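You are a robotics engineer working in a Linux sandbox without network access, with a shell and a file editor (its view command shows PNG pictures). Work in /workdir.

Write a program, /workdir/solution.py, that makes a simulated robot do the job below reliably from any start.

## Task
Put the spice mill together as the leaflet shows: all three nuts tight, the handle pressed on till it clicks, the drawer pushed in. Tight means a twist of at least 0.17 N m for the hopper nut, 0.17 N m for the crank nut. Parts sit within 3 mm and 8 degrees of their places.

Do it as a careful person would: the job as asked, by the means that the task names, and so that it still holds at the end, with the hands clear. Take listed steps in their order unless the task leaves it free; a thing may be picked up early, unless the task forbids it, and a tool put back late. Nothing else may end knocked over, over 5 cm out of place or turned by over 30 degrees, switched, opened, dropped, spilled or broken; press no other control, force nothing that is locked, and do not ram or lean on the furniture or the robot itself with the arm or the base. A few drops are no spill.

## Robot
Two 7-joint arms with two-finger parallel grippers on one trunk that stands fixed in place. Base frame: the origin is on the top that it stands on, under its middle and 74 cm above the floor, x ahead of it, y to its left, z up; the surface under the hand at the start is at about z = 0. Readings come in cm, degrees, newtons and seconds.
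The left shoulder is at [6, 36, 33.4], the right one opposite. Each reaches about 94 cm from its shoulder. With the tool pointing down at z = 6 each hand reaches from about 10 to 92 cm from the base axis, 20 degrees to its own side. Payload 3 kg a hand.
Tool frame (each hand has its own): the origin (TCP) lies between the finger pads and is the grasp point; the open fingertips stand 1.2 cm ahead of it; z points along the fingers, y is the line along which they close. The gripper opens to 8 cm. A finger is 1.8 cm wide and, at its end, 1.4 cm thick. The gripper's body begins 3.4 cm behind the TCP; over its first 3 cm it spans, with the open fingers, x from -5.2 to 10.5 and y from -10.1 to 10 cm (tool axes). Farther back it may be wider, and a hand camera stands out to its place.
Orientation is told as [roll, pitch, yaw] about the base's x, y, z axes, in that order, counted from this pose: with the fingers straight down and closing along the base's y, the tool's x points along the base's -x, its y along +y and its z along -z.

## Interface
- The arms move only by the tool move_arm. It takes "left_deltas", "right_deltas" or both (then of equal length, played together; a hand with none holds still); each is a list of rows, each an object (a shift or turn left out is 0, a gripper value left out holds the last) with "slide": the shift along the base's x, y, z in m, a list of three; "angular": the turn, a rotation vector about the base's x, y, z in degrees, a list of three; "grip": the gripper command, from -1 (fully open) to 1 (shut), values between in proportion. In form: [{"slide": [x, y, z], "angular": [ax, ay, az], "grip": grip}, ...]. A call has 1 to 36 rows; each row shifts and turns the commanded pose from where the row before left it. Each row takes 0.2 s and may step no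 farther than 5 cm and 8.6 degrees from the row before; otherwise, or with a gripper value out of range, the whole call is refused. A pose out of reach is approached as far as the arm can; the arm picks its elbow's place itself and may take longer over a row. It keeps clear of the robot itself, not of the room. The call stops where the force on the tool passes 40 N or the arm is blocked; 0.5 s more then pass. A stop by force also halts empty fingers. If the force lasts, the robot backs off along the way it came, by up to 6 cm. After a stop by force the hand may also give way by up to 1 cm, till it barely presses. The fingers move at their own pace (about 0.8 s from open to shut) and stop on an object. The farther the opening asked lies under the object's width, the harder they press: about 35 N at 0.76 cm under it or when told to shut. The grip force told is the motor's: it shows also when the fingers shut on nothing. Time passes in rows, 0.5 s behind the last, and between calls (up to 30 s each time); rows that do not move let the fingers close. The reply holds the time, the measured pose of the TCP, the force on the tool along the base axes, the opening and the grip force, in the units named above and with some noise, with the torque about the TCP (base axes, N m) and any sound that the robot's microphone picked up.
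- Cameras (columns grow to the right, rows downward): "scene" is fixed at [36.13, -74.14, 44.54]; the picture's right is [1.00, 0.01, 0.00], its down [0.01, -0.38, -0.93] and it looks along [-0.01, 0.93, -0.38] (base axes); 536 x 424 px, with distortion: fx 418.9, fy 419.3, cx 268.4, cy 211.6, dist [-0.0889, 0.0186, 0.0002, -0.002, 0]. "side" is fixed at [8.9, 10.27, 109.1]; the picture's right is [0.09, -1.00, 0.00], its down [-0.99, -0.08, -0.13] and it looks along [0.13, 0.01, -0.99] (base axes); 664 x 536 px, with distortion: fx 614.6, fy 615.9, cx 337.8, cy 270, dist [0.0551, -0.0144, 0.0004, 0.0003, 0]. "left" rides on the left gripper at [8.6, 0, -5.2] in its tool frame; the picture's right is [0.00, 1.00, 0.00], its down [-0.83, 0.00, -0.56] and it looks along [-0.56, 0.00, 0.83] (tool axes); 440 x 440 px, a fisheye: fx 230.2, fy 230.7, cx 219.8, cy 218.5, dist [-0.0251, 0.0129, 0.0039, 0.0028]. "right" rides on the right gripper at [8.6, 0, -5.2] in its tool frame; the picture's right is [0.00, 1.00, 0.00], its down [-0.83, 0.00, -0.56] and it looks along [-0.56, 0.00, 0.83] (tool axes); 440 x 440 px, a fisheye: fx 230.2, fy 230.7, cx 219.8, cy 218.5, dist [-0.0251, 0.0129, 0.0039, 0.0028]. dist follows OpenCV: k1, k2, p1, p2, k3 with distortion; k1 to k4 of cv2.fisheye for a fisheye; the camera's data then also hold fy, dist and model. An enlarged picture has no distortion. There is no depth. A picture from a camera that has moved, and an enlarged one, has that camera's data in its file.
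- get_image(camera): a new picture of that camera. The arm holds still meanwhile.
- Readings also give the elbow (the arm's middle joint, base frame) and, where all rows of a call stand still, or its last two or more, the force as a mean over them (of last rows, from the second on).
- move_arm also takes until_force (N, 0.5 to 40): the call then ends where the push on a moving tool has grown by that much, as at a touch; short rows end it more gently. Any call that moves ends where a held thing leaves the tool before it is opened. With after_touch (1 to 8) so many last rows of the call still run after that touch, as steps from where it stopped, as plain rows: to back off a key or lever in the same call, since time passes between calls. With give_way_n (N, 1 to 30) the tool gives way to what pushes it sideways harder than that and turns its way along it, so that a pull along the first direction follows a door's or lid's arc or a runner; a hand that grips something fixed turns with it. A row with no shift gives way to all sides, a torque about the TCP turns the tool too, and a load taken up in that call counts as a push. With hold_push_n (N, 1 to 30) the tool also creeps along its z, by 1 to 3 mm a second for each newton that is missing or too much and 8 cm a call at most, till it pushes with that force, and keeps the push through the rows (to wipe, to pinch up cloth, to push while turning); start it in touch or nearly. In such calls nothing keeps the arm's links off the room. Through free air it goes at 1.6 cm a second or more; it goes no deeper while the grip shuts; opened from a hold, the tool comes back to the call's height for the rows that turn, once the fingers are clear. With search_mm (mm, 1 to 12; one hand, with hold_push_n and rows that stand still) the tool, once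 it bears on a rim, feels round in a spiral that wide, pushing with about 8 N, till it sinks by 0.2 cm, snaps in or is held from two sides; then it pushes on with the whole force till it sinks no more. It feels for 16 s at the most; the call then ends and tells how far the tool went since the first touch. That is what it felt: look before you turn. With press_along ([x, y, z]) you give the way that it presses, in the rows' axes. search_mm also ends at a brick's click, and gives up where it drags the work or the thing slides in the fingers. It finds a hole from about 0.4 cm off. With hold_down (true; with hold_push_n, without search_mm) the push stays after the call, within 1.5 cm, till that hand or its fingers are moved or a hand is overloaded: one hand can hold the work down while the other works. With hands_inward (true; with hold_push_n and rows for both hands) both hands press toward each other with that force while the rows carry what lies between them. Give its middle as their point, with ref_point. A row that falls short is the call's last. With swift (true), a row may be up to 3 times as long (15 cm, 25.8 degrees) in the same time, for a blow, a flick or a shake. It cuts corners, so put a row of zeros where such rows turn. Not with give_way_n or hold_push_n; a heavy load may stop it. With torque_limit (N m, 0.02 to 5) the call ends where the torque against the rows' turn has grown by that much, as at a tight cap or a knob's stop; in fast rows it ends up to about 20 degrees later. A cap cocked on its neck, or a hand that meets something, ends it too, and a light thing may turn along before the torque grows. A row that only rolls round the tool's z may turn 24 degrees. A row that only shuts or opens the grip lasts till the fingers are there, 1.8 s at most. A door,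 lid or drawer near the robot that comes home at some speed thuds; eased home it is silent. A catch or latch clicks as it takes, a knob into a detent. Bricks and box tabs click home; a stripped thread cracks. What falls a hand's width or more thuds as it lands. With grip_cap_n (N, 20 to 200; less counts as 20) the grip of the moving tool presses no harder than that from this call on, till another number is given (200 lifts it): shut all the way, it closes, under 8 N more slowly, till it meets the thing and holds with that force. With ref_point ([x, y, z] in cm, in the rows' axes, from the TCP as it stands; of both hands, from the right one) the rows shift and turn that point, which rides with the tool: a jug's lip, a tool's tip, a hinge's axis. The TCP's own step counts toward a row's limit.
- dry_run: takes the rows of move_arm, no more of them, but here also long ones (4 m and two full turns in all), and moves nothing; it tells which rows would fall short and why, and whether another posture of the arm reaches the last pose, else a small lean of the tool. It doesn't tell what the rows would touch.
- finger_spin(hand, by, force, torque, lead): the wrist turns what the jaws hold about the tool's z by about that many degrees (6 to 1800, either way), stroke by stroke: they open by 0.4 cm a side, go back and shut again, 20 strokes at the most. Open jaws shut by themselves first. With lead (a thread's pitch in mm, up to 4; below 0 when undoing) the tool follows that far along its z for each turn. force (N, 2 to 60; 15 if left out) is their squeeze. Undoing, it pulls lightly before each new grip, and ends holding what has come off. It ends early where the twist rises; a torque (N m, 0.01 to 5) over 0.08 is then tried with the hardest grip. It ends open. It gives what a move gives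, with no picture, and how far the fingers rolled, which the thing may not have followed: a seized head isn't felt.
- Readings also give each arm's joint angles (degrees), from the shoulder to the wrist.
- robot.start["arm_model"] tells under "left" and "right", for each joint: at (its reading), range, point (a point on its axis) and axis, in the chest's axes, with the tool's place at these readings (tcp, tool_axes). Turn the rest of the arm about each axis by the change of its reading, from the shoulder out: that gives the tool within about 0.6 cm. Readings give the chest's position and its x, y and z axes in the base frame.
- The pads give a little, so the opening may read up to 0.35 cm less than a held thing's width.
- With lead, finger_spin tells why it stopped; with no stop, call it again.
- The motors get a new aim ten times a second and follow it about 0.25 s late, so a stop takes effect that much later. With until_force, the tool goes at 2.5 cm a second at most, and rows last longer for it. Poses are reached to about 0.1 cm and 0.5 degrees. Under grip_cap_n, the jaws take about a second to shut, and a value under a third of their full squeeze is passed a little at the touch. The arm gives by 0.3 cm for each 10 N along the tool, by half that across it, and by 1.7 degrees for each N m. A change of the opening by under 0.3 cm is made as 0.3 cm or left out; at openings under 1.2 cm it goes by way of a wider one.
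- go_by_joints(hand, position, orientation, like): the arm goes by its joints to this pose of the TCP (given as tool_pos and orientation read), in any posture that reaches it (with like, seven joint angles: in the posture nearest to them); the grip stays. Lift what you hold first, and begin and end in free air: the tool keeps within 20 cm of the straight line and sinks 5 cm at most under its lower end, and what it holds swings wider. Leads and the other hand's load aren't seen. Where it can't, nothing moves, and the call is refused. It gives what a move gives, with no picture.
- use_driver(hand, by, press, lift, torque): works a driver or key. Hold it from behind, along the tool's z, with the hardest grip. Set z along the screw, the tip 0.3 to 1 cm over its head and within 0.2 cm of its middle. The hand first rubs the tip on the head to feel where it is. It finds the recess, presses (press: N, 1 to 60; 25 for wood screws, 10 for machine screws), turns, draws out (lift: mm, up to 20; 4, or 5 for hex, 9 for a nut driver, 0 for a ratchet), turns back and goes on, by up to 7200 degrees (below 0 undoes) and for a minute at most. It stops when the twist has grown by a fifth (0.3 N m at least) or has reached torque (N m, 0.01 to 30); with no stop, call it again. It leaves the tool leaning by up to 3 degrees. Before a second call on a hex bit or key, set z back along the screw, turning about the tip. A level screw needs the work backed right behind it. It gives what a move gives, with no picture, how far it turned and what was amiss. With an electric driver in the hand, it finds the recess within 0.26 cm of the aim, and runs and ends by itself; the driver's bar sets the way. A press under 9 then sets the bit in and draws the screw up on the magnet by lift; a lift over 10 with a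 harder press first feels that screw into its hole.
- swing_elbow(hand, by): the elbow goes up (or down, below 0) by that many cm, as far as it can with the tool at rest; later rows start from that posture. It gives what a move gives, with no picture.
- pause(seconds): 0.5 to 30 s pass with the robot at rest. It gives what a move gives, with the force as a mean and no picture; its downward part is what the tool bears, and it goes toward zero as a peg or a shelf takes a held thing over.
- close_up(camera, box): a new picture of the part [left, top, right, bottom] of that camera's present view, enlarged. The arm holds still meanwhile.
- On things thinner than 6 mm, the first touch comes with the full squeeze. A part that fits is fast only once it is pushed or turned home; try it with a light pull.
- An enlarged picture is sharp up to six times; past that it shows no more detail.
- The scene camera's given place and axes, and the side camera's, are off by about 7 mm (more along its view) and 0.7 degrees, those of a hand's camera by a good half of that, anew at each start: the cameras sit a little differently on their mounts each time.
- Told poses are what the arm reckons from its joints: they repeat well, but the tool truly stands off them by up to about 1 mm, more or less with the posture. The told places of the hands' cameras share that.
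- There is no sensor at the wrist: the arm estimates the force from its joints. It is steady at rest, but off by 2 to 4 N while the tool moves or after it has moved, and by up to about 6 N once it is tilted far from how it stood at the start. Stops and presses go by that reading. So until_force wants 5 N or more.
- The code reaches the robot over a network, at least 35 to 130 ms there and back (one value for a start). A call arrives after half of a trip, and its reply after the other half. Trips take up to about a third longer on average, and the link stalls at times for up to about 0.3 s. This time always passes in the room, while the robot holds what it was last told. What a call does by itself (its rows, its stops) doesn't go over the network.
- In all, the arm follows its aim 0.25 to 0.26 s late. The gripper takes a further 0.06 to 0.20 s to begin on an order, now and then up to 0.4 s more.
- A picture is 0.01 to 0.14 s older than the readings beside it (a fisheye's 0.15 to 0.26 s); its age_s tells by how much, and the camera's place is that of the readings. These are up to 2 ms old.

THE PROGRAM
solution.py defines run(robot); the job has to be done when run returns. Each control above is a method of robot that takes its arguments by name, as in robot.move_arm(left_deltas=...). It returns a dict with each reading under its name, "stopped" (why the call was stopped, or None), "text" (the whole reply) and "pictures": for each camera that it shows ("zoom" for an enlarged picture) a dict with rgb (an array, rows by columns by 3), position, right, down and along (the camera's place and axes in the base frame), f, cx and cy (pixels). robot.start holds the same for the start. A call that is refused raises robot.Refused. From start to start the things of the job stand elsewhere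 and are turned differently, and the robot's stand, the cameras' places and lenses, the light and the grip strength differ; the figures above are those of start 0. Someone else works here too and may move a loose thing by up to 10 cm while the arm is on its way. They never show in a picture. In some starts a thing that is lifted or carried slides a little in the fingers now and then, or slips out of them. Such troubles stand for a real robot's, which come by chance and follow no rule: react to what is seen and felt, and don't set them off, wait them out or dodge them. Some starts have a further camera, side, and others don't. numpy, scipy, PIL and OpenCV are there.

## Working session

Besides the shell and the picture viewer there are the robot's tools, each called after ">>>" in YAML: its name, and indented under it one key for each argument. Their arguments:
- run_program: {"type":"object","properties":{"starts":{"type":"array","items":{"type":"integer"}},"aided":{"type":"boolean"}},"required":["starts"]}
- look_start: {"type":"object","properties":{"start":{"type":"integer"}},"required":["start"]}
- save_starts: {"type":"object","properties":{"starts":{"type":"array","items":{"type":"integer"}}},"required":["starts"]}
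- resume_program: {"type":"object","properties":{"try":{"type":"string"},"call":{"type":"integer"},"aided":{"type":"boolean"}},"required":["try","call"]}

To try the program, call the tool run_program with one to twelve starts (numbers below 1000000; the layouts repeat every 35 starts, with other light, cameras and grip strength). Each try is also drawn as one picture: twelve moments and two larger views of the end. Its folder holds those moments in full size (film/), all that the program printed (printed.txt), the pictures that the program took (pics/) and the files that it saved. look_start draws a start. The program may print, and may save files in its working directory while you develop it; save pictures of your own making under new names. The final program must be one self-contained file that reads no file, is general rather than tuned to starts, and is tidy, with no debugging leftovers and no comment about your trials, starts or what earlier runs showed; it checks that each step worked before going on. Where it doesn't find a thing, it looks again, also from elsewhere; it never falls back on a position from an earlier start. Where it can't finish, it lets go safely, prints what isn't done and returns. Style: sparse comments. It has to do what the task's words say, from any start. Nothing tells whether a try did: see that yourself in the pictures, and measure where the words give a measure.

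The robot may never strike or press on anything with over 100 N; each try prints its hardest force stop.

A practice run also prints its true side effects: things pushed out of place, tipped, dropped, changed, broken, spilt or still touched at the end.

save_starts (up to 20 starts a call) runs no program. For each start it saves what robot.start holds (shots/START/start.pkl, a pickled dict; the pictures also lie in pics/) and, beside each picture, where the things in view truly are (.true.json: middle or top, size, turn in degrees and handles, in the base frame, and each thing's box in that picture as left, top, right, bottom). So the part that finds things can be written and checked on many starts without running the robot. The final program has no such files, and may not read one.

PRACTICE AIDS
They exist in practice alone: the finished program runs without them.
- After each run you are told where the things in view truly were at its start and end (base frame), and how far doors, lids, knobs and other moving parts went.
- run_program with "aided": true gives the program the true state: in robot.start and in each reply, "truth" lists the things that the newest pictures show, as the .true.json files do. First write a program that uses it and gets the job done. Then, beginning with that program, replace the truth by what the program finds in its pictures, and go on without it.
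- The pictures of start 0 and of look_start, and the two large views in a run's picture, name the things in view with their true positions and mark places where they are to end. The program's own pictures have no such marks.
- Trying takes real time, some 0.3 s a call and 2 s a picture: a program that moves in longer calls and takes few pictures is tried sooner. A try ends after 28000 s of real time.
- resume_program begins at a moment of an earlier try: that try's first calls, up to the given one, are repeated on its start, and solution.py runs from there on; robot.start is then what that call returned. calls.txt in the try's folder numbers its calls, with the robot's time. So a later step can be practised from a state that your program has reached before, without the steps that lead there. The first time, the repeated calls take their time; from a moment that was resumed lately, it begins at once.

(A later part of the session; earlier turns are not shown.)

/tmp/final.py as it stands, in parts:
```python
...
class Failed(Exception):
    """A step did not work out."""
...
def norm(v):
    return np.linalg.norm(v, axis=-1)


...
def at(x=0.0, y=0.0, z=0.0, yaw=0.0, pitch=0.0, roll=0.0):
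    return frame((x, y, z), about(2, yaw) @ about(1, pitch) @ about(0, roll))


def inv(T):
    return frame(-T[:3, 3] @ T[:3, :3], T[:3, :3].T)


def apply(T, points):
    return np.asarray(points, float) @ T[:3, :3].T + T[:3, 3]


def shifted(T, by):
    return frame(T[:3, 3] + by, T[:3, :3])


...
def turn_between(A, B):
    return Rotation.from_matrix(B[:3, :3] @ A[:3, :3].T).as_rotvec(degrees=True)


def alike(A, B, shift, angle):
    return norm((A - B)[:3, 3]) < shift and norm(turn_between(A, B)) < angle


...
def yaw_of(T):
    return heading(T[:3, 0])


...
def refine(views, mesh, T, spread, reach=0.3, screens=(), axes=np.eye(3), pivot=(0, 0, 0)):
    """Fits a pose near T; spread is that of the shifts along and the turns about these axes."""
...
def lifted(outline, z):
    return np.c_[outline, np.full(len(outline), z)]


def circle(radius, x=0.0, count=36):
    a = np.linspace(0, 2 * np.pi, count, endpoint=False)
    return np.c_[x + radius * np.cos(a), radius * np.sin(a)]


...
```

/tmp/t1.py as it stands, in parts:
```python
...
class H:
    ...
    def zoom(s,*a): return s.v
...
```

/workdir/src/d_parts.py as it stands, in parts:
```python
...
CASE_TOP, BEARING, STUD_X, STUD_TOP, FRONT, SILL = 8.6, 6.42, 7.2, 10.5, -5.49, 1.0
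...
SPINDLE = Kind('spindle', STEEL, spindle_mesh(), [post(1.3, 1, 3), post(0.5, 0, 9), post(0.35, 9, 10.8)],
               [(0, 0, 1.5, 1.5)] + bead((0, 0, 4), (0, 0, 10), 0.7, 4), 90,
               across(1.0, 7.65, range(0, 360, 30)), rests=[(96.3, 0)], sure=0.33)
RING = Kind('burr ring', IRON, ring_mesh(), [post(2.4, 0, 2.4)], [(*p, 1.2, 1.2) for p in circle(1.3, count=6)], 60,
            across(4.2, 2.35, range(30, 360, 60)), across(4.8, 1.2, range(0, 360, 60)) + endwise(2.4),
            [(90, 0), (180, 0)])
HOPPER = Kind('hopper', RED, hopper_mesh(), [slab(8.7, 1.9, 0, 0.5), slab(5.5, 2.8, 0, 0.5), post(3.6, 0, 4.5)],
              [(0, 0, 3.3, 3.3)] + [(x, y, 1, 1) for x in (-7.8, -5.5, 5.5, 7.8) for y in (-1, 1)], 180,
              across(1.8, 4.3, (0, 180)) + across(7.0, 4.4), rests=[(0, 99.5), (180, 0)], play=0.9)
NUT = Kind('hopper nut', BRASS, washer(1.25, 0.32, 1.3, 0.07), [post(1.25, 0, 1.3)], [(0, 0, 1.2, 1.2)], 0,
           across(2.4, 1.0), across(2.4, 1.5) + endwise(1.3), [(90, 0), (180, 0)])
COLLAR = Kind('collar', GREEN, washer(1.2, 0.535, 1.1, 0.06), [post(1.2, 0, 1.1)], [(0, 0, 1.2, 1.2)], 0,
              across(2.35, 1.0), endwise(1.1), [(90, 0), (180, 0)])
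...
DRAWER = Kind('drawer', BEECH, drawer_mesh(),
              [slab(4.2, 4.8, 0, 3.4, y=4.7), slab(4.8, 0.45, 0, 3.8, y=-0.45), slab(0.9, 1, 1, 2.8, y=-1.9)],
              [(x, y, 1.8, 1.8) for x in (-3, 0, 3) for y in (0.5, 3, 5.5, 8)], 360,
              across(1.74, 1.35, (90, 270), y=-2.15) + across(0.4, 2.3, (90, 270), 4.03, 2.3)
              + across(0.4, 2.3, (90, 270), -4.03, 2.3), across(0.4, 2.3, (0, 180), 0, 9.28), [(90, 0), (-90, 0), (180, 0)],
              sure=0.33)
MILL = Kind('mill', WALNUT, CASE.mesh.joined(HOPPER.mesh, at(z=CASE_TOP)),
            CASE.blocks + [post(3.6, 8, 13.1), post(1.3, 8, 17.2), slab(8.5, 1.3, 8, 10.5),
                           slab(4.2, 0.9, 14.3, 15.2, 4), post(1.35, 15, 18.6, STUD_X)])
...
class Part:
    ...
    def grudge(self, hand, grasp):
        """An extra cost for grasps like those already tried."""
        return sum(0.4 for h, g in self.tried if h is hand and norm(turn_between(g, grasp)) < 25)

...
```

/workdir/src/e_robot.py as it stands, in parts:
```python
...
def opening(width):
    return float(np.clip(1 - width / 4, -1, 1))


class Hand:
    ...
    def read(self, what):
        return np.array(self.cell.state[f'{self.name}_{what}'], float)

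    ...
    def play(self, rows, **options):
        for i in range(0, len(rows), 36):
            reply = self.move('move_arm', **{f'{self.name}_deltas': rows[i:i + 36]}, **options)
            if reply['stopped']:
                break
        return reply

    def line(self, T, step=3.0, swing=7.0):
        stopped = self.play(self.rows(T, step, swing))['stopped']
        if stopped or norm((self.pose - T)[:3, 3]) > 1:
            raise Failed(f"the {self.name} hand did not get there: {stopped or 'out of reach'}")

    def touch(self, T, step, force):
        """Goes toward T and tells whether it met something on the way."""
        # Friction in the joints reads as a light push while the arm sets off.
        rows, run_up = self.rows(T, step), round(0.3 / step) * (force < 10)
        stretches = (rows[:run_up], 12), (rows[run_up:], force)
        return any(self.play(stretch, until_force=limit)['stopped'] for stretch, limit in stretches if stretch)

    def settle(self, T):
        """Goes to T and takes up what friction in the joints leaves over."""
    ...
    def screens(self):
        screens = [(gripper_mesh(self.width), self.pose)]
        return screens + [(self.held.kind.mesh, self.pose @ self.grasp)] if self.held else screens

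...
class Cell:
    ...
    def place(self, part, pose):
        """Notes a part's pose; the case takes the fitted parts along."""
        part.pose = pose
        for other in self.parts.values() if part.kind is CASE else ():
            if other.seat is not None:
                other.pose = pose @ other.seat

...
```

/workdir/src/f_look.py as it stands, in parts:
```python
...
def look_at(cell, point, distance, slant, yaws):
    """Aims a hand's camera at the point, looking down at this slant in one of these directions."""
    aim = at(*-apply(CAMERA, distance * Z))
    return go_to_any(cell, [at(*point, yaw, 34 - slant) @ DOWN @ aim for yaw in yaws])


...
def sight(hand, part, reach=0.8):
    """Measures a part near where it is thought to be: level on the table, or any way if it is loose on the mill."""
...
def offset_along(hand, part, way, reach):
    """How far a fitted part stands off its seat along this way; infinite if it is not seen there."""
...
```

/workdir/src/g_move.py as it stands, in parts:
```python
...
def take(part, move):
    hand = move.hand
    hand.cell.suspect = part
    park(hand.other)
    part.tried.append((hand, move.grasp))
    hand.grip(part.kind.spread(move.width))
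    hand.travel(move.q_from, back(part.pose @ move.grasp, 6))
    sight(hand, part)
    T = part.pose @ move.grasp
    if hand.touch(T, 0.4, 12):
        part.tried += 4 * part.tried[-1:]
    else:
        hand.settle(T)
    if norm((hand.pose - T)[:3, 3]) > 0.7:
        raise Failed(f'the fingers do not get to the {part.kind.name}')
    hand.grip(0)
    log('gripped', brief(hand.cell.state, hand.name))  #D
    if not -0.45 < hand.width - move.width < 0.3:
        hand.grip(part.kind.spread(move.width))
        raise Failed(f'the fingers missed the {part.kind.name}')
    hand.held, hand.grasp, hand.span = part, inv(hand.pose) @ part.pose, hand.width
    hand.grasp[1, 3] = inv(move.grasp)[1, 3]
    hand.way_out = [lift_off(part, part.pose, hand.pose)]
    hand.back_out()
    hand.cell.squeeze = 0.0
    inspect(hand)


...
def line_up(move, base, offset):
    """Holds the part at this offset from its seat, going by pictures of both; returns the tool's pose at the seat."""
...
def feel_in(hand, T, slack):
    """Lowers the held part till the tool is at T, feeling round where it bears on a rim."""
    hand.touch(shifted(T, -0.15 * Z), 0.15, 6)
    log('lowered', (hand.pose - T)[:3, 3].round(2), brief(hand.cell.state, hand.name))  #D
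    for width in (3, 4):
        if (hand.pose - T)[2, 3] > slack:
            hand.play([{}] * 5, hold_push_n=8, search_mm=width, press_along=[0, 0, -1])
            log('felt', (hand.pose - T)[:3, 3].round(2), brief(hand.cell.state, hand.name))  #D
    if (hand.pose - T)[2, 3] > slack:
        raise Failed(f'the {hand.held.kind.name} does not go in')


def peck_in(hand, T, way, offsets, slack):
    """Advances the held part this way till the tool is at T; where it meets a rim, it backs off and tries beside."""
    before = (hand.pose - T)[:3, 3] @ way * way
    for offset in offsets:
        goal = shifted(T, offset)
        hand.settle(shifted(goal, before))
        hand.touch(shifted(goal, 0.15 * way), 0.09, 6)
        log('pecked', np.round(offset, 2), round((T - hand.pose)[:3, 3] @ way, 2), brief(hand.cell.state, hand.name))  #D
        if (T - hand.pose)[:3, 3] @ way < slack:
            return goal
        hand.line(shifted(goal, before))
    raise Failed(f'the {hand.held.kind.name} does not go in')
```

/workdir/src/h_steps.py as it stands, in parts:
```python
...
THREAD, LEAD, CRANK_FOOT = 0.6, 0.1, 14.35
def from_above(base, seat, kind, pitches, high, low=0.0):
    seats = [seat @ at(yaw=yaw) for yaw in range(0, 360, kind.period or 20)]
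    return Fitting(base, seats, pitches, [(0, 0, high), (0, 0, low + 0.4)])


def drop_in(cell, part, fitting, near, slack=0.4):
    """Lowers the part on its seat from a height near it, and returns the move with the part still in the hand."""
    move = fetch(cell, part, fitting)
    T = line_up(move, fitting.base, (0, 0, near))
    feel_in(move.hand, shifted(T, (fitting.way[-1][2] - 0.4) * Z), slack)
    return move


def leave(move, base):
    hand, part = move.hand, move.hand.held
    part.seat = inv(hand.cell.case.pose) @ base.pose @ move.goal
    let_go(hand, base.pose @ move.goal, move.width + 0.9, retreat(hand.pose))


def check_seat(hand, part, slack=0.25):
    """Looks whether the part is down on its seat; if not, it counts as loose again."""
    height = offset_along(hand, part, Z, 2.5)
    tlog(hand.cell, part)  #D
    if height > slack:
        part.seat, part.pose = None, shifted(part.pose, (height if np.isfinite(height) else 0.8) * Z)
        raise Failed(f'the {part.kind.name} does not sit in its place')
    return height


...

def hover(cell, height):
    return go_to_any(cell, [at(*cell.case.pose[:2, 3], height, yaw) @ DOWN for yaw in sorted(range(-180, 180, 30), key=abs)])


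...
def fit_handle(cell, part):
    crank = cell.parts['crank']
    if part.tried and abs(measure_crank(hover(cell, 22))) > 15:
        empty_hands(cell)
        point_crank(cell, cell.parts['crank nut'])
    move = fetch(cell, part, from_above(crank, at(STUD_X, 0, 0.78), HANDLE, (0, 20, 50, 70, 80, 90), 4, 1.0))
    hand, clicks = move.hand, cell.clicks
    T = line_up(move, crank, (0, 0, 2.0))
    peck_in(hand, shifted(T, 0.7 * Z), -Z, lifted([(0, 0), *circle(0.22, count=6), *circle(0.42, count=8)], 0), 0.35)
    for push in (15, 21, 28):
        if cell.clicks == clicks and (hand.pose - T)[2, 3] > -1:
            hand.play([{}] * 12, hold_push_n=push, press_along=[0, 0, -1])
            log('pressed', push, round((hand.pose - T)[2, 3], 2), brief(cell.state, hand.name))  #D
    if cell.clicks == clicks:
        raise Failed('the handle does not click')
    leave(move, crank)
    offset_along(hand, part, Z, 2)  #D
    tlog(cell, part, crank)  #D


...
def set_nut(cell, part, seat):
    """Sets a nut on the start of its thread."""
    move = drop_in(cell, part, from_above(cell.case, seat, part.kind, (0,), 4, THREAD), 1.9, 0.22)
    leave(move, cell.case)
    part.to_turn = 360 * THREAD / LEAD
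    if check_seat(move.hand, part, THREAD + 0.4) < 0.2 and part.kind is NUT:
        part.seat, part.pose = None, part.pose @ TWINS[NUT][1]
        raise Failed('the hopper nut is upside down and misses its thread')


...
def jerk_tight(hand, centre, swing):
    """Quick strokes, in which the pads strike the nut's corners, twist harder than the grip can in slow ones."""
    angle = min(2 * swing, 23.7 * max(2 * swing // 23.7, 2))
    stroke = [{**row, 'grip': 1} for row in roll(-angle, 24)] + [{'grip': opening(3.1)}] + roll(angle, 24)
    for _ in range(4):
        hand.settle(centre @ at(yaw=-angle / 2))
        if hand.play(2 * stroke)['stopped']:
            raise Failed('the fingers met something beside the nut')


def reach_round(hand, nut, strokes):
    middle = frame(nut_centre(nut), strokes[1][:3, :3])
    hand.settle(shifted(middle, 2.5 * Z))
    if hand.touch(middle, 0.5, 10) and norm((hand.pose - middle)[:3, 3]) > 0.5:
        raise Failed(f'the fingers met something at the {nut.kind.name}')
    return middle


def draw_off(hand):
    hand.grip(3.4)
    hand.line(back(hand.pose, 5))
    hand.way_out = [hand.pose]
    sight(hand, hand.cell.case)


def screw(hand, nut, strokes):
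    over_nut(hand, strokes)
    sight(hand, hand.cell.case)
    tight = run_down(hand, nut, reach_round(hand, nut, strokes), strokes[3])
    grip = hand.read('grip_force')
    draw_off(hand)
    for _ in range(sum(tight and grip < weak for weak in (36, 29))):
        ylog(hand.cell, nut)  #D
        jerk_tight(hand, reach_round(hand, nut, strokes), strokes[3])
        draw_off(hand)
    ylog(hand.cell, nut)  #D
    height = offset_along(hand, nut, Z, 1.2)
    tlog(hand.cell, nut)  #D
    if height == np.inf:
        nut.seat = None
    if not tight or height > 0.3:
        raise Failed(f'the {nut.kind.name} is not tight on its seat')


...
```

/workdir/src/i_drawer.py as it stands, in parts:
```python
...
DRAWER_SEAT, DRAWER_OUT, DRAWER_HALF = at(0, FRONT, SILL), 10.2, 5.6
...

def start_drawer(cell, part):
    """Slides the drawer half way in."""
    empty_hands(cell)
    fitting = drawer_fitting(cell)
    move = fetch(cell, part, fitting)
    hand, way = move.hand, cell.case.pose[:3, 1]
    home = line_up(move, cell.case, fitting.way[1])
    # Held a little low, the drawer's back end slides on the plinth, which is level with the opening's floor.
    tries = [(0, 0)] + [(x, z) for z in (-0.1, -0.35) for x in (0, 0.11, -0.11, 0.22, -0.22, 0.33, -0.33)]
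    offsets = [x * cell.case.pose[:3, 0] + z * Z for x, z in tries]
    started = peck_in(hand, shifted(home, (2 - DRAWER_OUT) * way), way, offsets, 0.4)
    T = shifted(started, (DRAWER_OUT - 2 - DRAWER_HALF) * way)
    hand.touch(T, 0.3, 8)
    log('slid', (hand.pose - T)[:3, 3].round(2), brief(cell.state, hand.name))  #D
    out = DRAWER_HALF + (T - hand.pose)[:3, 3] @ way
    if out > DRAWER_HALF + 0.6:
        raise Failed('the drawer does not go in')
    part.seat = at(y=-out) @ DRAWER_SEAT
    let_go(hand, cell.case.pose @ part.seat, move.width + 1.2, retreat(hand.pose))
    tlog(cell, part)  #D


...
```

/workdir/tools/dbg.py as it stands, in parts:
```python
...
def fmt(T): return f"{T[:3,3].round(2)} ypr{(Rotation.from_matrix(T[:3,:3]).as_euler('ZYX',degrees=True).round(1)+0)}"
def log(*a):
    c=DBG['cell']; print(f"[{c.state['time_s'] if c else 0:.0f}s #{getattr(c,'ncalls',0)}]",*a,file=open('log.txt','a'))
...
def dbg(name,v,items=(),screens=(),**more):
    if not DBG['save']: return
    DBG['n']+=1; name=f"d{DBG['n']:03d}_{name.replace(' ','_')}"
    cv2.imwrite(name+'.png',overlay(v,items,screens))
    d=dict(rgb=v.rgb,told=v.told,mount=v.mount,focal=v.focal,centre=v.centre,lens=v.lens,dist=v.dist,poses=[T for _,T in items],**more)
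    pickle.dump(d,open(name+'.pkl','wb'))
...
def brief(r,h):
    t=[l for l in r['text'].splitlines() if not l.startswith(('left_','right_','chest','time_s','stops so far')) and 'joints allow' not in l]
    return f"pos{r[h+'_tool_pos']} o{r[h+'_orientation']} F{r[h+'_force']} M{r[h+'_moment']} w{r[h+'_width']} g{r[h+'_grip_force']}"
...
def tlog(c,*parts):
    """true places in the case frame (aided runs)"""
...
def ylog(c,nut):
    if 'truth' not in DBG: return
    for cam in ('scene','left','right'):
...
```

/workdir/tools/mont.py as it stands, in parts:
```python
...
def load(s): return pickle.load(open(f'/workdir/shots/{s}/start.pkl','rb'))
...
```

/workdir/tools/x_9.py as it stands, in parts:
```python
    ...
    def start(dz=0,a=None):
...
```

```bash
cd /workdir; grep -h -B3 "did not get there" runs/07[01]_*/log.txt | grep -v "head pan" | cut -c1-330 | head -40; python3 - <<'E'
import pickle
d=pickle.load(open('shots/0/start.pkl','rb'))
print(d['arm_model']['left']['range'])
E
```

```text
[1502s #1089] fit plan handle right 3.61 2.6 [-0.33  0.    2.42] ypr[180.  70.   0.]
[1513s #1093] sight handle 0.74 [ 41.33 -44.83   1.36] ypr[ -29.7   87.8 -179.9] moved [-0.26  0.06  0.2 ] ypr[ 0.   9.2 -0.2]
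[1518s #1095] move_arm says ['right hand out of reach, approached as far as the arm can: row 1 (row 1: joint 6 at its end (1 is at the shoulder); short by 1.1 cm and 2.0 degrees)']
[1518s #1095] FAILED the right hand did not get there: out of reach
--
[1172s #845] sight handle 0.76 [ 41.39 -44.53   1.34] ypr[-30.1  88.6 179.6] moved [-0.22 -0.24  0.29] ypr[ 0.   8.4 -0.3]
[1176s #846] move_arm says ['right hand out of reach, approached as far as the arm can: row 14 (row 14: joint 6 at its end (1 is at the shoulder); short by 0.4 cm and 1.0 degrees)']
[1177s #847] move_arm says ['right hand out of reach, approached as far as the arm can: row 1 (row 1: joint 6 at its end (1 is at the shoulder); short by 1.1 cm and 2.0 degrees)']
[1177s #847] FAILED the right hand did not get there: out of reach
[[-164.0, 164.0], [-99.0, 99.0], [-164.0, 164.0], [6.0, 174.0], [-164.0, 164.0], [-33.0, 179.0], [-209.0, 119.0]]
```

```bash
cd /workdir; grep -h -B4 -A3 "beside the nut" runs/071_*/log.txt | grep -v "head pan" | cut -c1-260 | head -60
```

```text
[731s #483] twists [ 0.05  0.08  0.04  0.07  0.13  0.11  0.04  0.   -0.03 -0.03  0.07  0.07] 0.05 [3.37, 3.37, 3.37, 3.37, 3.37, 3.37, 3.37, 3.37, 3.37, 3.37, 3.37, 3.37]
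[744s #496] twists [0.18 0.16 0.08 0.05 0.23 0.3  0.29 0.12 0.12 0.18 0.22 0.31] 0.19 [2.41, 2.41, 2.41, 2.38, 2.38, 2.41, 2.41, 2.41, 2.41, 2.41, 2.38, 2.41]
[747s #500] sight case 0.62 [33.31  3.43 -0.  ] ypr[-50.8   0.    0. ] moved [ 0.14  0.   -0.01] ypr[-0.5  0.   0. ]
[762s #509] move_arm says ['stopped in row 11 (right hand): the force on the tool passed its limit at 40 N (the readings are from after the stop); the commanded pose is now the measured one']
[762s #509] FAILED the fingers met something beside the nut
[774s #519] found case 0.77 0.78 True [1.   0.43 1.  ]  [33.  3.]
[780s #523] sight case 0.76 [33.43  3.31  0.01] ypr[-51.4   0.    0. ] moved [-0.03 -0.    0.01] ypr[0.1 0.  0. ]
[795s #538] twists [ 0.03 -0.1  -0.11  0.03 -0.09 -0.05 -0.06 -0.03  0.05 -0.11 -0.01 -0.02] -0.04 [3.37, 3.37, 3.37, 3.37, 3.37, 3.37, 3.37, 3.37, 3.37, 3.37, 3.37, 3.37]
--
[1160s #850] twists [-0.1  -0.08 -0.11 -0.14 -0.07 -0.08 -0.13 -0.06 -0.13 -0.02 -0.15 -0.12] -0.1 [3.39, 3.39, 3.39, 3.39, 3.39, 3.39, 3.39, 3.39, 3.39, 3.39, 3.39, 3.39]
[1172s #863] twists [ 0.28  0.36  0.17  0.07  0.12  0.26  0.33  0.23  0.27  0.21 -0.01  0.31] 0.22 [2.38, 2.41, 2.41, 2.38, 2.35, 2.35, 2.35, 2.38, 2.41, 2.38, 2.35, 2.35]
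[1174s #867] sight case 0.68 [34.84  0.04 -0.01] ypr[-84.3   0.    0. ] moved [ 0.01 -0.02 -0.01] ypr[0. 0. 0.]
[1185s #874] move_arm says ['stopped in row 11 (right hand): the force on the tool passed its limit at 40 N (the readings are from after the stop); the commanded pose is now the measured one']
[1185s #874] FAILED the fingers met something beside the nut
[1196s #883] found case 0.7 0.72 True [0.97 0.42 1.  ]  [35.  0.]
[1200s #886] crank 0.48 [ 0.02  0.02 -0.  ] ypr[151.2   0.4  -1.5]
[1200s #886] stop left [40.92  3.53 14.1 ] ypr[-150.  -60.    0.] [  14.   27.    7.  113.   40.   87. -148.] 45 [34.86  0.03 16.85] ypr[45.  0.  0.]
--
[445s #320] twists [-0.16 -0.06 -0.13 -0.1  -0.09 -0.11 -0.12 -0.13 -0.08 -0.1  -0.12 -0.15] -0.11 [3.4, 3.4, 3.4, 3.4, 3.4, 3.4, 3.4, 3.4, 3.4, 3.4, 3.4, 3.4]
[456s #333] twists [-0.02 -0.01 -0.01  0.01  0.21  0.03  0.12 -0.06 -0.22  0.16  0.1   0.1 ] 0.03 [2.45, 2.4, 2.38, 2.4, 2.42, 2.45, 2.45, 2.4, 2.38, 2.4, 2.42, 2.45]
[460s #337] sight case 0.69 [38.85 -9.52 -0.01] ypr[-143.6    0.     0. ] moved [ 0.09 -0.04  0.02] ypr[-0.5  0.   0. ]
[481s #353] move_arm says ['stopped in row 3 (right hand): the force on the tool passed its limit at 40 N (the readings are from after the stop); the commanded pose is now the measured one']
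[481s #353] FAILED the fingers met something beside the nut
[488s #361] found case 0.79 0.81 True [0.99 0.45 1.  ]  [ 39. -10.]
[494s #365] sight case 0.73 [38.7  -9.53 -0.02] ypr[-144.1    0.     0. ] moved [-0.1   0.04 -0.02] ypr[-0.1  0.   0. ]
[508s #380] twists [-0.15 -0.16 -0.14 -0.04 -0.1  -0.02 -0.04 -0.1   0.   -0.19 -0.2  -0.06] -0.1 [3.42, 3.42, 3.42, 3.42, 3.42, 3.42, 3.42, 3.42, 3.42, 3.42, 3.42, 3.42]
--
[536s #408] twists [-0.1  -0.17 -0.19 -0.14 -0.07 -0.07 -0.08  0.04 -0.08 -0.11 -0.16 -0.1 ] -0.1 [3.38, 3.38, 3.38, 3.38, 3.38, 3.38, 3.38, 3.38, 3.38, 3.38, 3.38, 3.38]
[548s #421] twists [ 0.11 -0.07  0.01 -0.06  0.13  0.09 -0.06  0.    0.06  0.03  0.13 -0.09] 0.02 [2.42, 2.42, 2.4, 2.38, 2.38, 2.42, 2.42, 2.42, 2.4, 2.38, 2.38, 2.4]
[551s #425] sight case 0.7 [38.68 -9.57 -0.01] ypr[-144.2    0.     0. ] moved [0.04 0.02 0.01] ypr[-0.2  0.   0. ]
[574s #442] move_arm says ['stopped in row 3 (right hand): the force on the tool passed its limit at 40 N (the readings are from after the stop); the commanded pose is now the measured one']
[574s #442] FAILED the fingers met something beside the nut
[579s #448] found case 0.79 0.82 True [0.99 0.45 1.  ]  [ 38. -10.]
[585s #452] sight case 0.73 [38.56 -9.61 -0.02] ypr[-144.7    0.     0. ] moved [-0.11  0.03 -0.02] ypr[0. 0. 0.]
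[602s #471] twists [-0.16 -0.16 -0.06 -0.11  0.   -0.13 -0.16 -0.14 -0.06  0.   -0.13 -0.1 ] -0.1 [3.4, 3.4, 3.4, 3.4, 3.4, 3.4, 3.4, 3.4, 3.4, 3.4, 3.4, 3.4]
```

```bash
cd /workdir; python3 - <<'E'
import re
def sub(f, a, b):
    s=open(f).read(); assert s.count(a)==1,(f,a,s.count(a)); open(f,'w').write(s.replace(a,b))

# feel_in, peck_in, grudge
sub('src/g_move.py','''    for width in (3, 4):
        if (hand.pose - T)[2, 3] > slack:
            hand.play([{}] * 5, hold_push_n=8, search_mm=width, press_along=[0, 0, -1])
            log('felt', (hand.pose''','''    for spiral in ({}, {'search_mm': 3}, {'search_mm': 4}):
        if (hand.pose - T)[2, 3] > slack:
            hand.play([{}] * 6, hold_push_n=8, press_along=[0, 0, -1], **spiral)
            log('felt', spiral, (hand.pose''')
s=open('src/g_move.py').read()
i=s.index('def peck_in')
s=s[:i]+'''def peck_in(hand, goals, way, run, slack):
    """Advances the held part this way, by the run, to the first of the tool's goals at which it meets no rim."""
    for goal in goals:
        hand.settle(shifted(goal, -run * way))
        hand.touch(shifted(goal, 0.15 * way), 0.09, 6)
        log('pecked', round((goal - hand.pose)[:3, 3] @ way, 2), brief(hand.cell.state, hand.name))  #D
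        if (goal - hand.pose)[:3, 3] @ way < slack:
            return goal
        hand.line(shifted(goal, -run * way))
    hand.held.tried += hand.held.tried[-1:]
    raise Failed(f'the {hand.held.kind.name} does not go in')
'''
open('src/g_move.py','w').write(s)
sub('src/g_move.py','part.tried += 4 * part.tried[-1:]','part.tried += 2 * part.tried[-1:]')
sub('src/d_parts.py','''        return sum(0.4 for h, g in self.tried if h is hand and norm(turn_between(g, grasp)) < 25)''',
'''        count = sum(h is hand and norm(turn_between(g, grasp)) < 25 for h, g in self.tried)
        return 0.2 * count * (count + 1)''')
sub('src/h_steps.py','''    peck_in(hand, shifted(T, 0.7 * Z), -Z, lifted([(0, 0), *circle(0.22, count=6), *circle(0.42, count=8)], 0), 0.35)
''','''    offsets = lifted([(0, 0), *circle(0.22, count=6), *circle(0.42, count=8)], 0.7)
    peck_in(hand, [shifted(T, offset) for offset in offsets], -Z, 1.3, 0.35)
''')

# drawer
sub('src/i_drawer.py','''def start_drawer(cell, part):''','''def aim_drawer(hand, x, z):
    """The tool's pose that enters the drawer, as it is now seen in the fingers, at this offset from the opening."""
    case, tool = hand.cell.case.pose, hand.pose
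    T = tool @ hand.grasp
    view = hand.zoom(apply(T, DRAWER.mesh.points), 0.6)
    score, pose = refine([view], DRAWER.mesh, T, (0.15, 0.15, 0.15, 1, 1, 3), 0.25, hand.screens[:1], T[:3, :3],
                         apply(inv(T), tool[:3, 3]))
    log('aim', x, z, round(score, 2), fmt(inv(T) @ pose))  #D
    dbg('aim', view, [(DRAWER.mesh, pose)], hand.screens[:1], tool=tool, w=hand.width, before=T)  #D
    if score >= DRAWER.sure:
        hand.grasp = hand.grasp @ at((inv(T) @ pose)[0, 3], yaw=yaw_of(inv(T) @ pose))
    return case @ at(x, 2 - DRAWER_OUT, z) @ DRAWER_SEAT @ inv(hand.grasp)


def start_drawer(cell, part):''')
sub('src/i_drawer.py','''    home = line_up(move, cell.case, fitting.way[1])
''','''    line_up(move, cell.case, fitting.way[1])
''')
sub('src/i_drawer.py','''    tries = [(0, 0)] + [(x, z) for z in (-0.1, -0.35) for x in (0, 0.11, -0.11, 0.22, -0.22, 0.33, -0.33)]
    offsets = [x * cell.case.pose[:3, 0] + z * Z for x, z in tries]
    started = peck_in(hand, shifted(home, (2 - DRAWER_OUT) * way), way, offsets, 0.4)
    T = shifted(started, (DRAWER_OUT - 2 - DRAWER_HALF) * way)
    hand.touch(T, 0.3, 8)
''','''    aside = 0.11 * np.array([0, 1, -1, 2, -2, 3, -3, 4, -4])
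    offsets = [(0, 0), *((x, -0.1) for x in aside), *((x, -0.3) for x in aside[:5])]
    started = peck_in(hand, (aim_drawer(hand, x, z) for x, z in offsets), way, 2, 0.4)
    T = shifted(started, (DRAWER_OUT - 2 - DRAWER_HALF) * way)
    if hand.touch(T, 0.3, 8):
        hand.touch(T, 0.2, 12)
''')

# set_on
s=open('src/h_steps.py').read()
i,j=s.index('def check_seat'),s.index('def hover')
s=s[:i]+'''def check_seat(hand, part, slack):
    """Measures how far the part stands above its seat; beyond the slack, it counts as loose again."""
    height = offset_along(hand, part, Z, 2.5)
    if height > slack:
        with contextlib.suppress(Failed):
            sight(hand, hand.cell.case)
            height = offset_along(hand, part, Z, 2.5)
    tlog(hand.cell, part)  #D
    if height > slack:
        part.seat, part.pose = None, shifted(part.pose, (height if np.isfinite(height) else 0.8) * Z)
        raise Failed(f'the {part.kind.name} does not sit in its place')
    return height


def set_on(cell, part, fitting, near, proud=0.0):
    """Sets the part on its seat, or that proud of it, unless it is there already; returns its height above the seat."""
    there = [seat for seat in fitting.seats if alike(cell.case.pose @ at(z=proud) @ seat, part.pose, 0.4, 13)]
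    if there and part in cell.known:
        hand = look_at(cell, part.middle, 20, 35, range(0, 360, 30))
        part.seat = there[0]
        cell.place(cell.case, cell.case.pose)
    else:
        move = drop_in(cell, part, fitting, near, 0.22 if proud else 0.4)
        leave(move, cell.case)
        hand = move.hand
    return check_seat(hand, part, proud + 0.4)


def fit_spindle(cell, part):
    set_on(cell, part, from_above(cell.case, at(z=BEARING - 0.95), SPINDLE, (0, 20, -20, 70), 5), 1.5)


def fit_ring(cell, part):
    set_on(cell, part, from_above(cell.case, at(z=6.95), RING, (45,), 10.5, 0.8), 2.3)


def fit_hopper(cell, part):
    set_on(cell, part, from_above(cell.case, at(z=CASE_TOP), HOPPER, (0, 20), 9), 3.7)
    cell.case.mesh = MILL.mesh


def fit_collar(cell, part):
    set_on(cell, part, from_above(cell.case, at(z=13.1), COLLAR, (0, 20), 5.5), 3.6)


'''+s[j:]
open('src/h_steps.py','w').write(s)
sub('src/h_steps.py','''    move = drop_in(cell, part, from_above(cell.case, seat, part.kind, (0,), 4, THREAD), 1.9, 0.22)
    leave(move, cell.case)
    part.to_turn = 360 * THREAD / LEAD
    if check_seat(move.hand, part, THREAD + 0.4) < 0.2 and part.kind is NUT:
''','''    part.to_turn = 360 * THREAD / LEAD
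    height = set_on(cell, part, from_above(cell.case, seat, part.kind, (0,), 4, THREAD), 1.9, THREAD)
    if height < 0.2 and part.kind is NUT:
''')

# jerks
sub('src/h_steps.py','''    """Quick strokes, in which the pads strike the nut's corners, twist harder than the grip can in slow ones."""
''','''    """Quick strokes, in which the pads strike the nut's corners, twist harder than the grip can in slow ones.

    Returns how many were made.
    """
''')
sub('src/h_steps.py','''    for _ in range(4):
        hand.settle(centre @ at(yaw=-angle / 2))
        if hand.play(2 * stroke)['stopped']:
            raise Failed('the fingers met something beside the nut')
''','''    for made in range(0, 8, 2):
        hand.settle(centre @ at(yaw=-angle / 2))
        if hand.play(2 * stroke)['stopped']:
            return made + 1
    return 8
''')
sub('src/h_steps.py','''    for _ in range(sum(tight and grip < weak for weak in (36, 29))):
        ylog(hand.cell, nut)  #D
        jerk_tight(hand, reach_round(hand, nut, strokes), strokes[3])
        draw_off(hand)
''','''    jerks = 7 * sum(tight and grip < weak for weak in (36, 29))
    while jerks > 0:
        ylog(hand.cell, nut)  #D
        jerks -= jerk_tight(hand, reach_round(hand, nut, strokes), strokes[3])
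        draw_off(hand)
''')
sub('src/h_steps.py','''    if height == np.inf:
        nut.seat = None
    if not tight or height > 0.3:''','''    if height == np.inf and not tight:
        nut.seat = None
    if not tight or height > 0.3:''')
E
grep -n "inf" src/h_steps.py; grep -h "offset \(hopper\|crank\) nut" runs/07[01]*/log.txt | awk '{print $5, $6}' | sort | awk '{a[$1]=a[$1]" "$2} END{for(k in a) print k, a[k]}' | cut -c1-400; grep -h "offset crank nut" runs/07[01]*/log.txt | cut -c1-90 | head -40
```

```text
259:    if height == np.inf and not tight:
nut  0.18 0.67 0.68 0.68 0.69 0.69 0.7 0.7 0.71 0.71 0.71 0.71 0.72 0.72 0.72 0.73 0.73 0.73 0.73 0.73 0.73 0.73 0.73 0.73 0.74 0.74 0.74 0.74 0.74 0.75 0.75 0.75 0.75 0.75 0.75 0.75 0.75 0.75 0.75 0.75 0.75 0.75 0.75 0.76 0.76 0.76 0.76 0.76 0.76 0.76 0.76 0.76 0.76 0.76 0.76 0.76 0.76 0.76 0.77 0.77 0.77 0.77 0.77 0.77 0.77 0.77 0.77 0.77 0.77 0.77 0.78 0.78 0.78 0.78 0.78 0.78 0.78 0.78 0.78 0.
[1303s #866] offset crank nut 0.76 [-0.02  0.01  0.56] ypr[ 0.2 -0.3 -0.1]
[1612s #1083] offset crank nut 0.78 [-0.03  0.11 -0.06] ypr[ 0.1 -0.8 -0.5]
[922s #671] offset crank nut 0.78 [0.04 0.06 0.57] ypr[ 0.2  0.6 -0.7]
[1153s #825] offset crank nut 0.71 [ 0.07  0.04 -0.03] ypr[ 0.9 -0.2 -0.7]
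[1180s #831] offset crank nut 0.7 [ 0.03 -0.03  0.57] ypr[0.1 0.  0.2]
[1478s #1029] offset crank nut 0.74 [ 0.1  -0.06 -0.05] ypr[0.2 0.8 0.4]
[903s #659] offset crank nut 0.77 [-0.02  0.07  0.56] ypr[ 0.1 -0.1 -0.7]
[1185s #842] offset crank nut 0.76 [ 0.1  -0.   -0.03] ypr[-0.8  0.8 -0.1]
[990s #711] offset crank nut 0.79 [-0.05  0.01  0.51] ypr[-0.6 -0.4 -0.2]
[1236s #871] offset crank nut 0.78 [ 0.01 -0.11 -0.06] ypr[0.3 0.  0.4]
[1119s #838] offset crank nut 0.68 [ 0.01 -0.05  0.52] ypr[ 0.  -0.1  0.6]
[1428s #1046] offset crank nut 0.75 [-0.07  0.05 -0.04] ypr[-0.2 -0.5 -0.2]
[1104s #772] offset crank nut 0.75 [-0.01 -0.02  0.55] ypr[-0.3  0.3  0.1]
[1433s #983] offset crank nut 0.76 [-0.01  0.05  0.01] ypr[ 0.4 -0.1 -0.3]
[1203s #887] offset crank nut 0.73 [-0.03 -0.05  0.55] ypr[ 0.4 -0.4  0.5]
[1505s #1084] offset crank nut 0.73 [ 0.06  0.02 -0.03] ypr[ 0.  -0.3 -0.6]
[862s #615] offset crank nut 0.72 [0.05 0.04 0.59] ypr[ 0.   0.8 -0.3]
[1108s #772] offset crank nut 0.75 [-0.05 -0.11 -0.03] ypr[ 0.4 -0.1  0.3]
[1147s #766] offset crank nut 0.73 [-0.01 -0.13  0.6 ] ypr[-0.3 -0.5  1.5]
[1413s #945] offset crank nut 0.75 [ 0.06  0.04 -0.03] ypr[-0.9  0.6 -0.6]
[1180s #818] offset crank nut 0.74 [ 0.04 -0.05  0.55] ypr[-0.4  0.5  0. ]
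[1465s #1008] offset crank nut 0.75 [ 0.03  0.15 -0.05] ypr[ 0.1 -0.2 -0.8]
[1037s #725] offset crank nut 0.73 [-0.02 -0.1   0.56] ypr[0.  0.  0.2]
[1285s #884] offset crank nut 0.78 [-0.04 -0.1  -0.03] ypr[0.2 0.1 0.4]
[854s #639] offset crank nut 0.73 [-0.07 -0.17  0.57] ypr[ 0.  -0.1  1.1]
[1095s #802] offset crank nut 0.67 [ 0.06 -0.    0.03] ypr[ 1.2  0.4 -0.2]
[925s #670] offset crank nut 0.78 [ 0.04 -0.13  0.56] ypr[0.  0.2 1.2]
[1176s #832] offset crank nut 0.76 [ 0.12 -0.02 -0.08] ypr[-0.1  0.3  0.1]
[1049s #755] offset crank nut 0.69 [-0.02  0.03  0.52] ypr[ 0.4 -0.2 -0.3]
[1345s #948] offset crank nut 0.8 [0.1  0.01 0.01] ypr[ 0.2  0.7 -0.1]
[915s #666] offset crank nut 0.78 [0.04 0.06 0.52] ypr[-0.1  0.4 -0.9]
[1164s #827] offset crank nut 0.71 [-0.06  0.06 -0.03] ypr[ 0.7 -0.1 -0.3]
[1367s #968] offset crank nut 0.78 [-0.12 -0.04  0.56] ypr[ 0.  -1.1  0. ]
[1693s #1185] offset crank nut 0.68 [ 0.11 -0.13 -0.01] ypr[0.6 1.  0.6]
[1151s #807] offset crank nut 0.77 [ 0.1  -0.04  0.58] ypr[0.  1.2 0.8]
[1480s #1018] offset crank nut 0.69 [0.07 0.11 0.07] ypr[ 0.   1.6 -1.5]
[930s #704] offset crank nut 0.72 [ 0.03 -0.02  0.58] ypr[-0.1 -0.4  0.3]
[1356s #1024] offset crank nut 0.75 [ 0.08  0.03 -0.06] ypr[0.4 0.6 0.1]
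[1212s #922] offset crank nut 0.75 [ 0.01 -0.1   0.57] ypr[ 0.  -0.1  0.9]
[1536s #1134] offset crank nut 0.78 [ 0.05  0.09 -0.06] ypr[-0.6  0.  -0.4]
```

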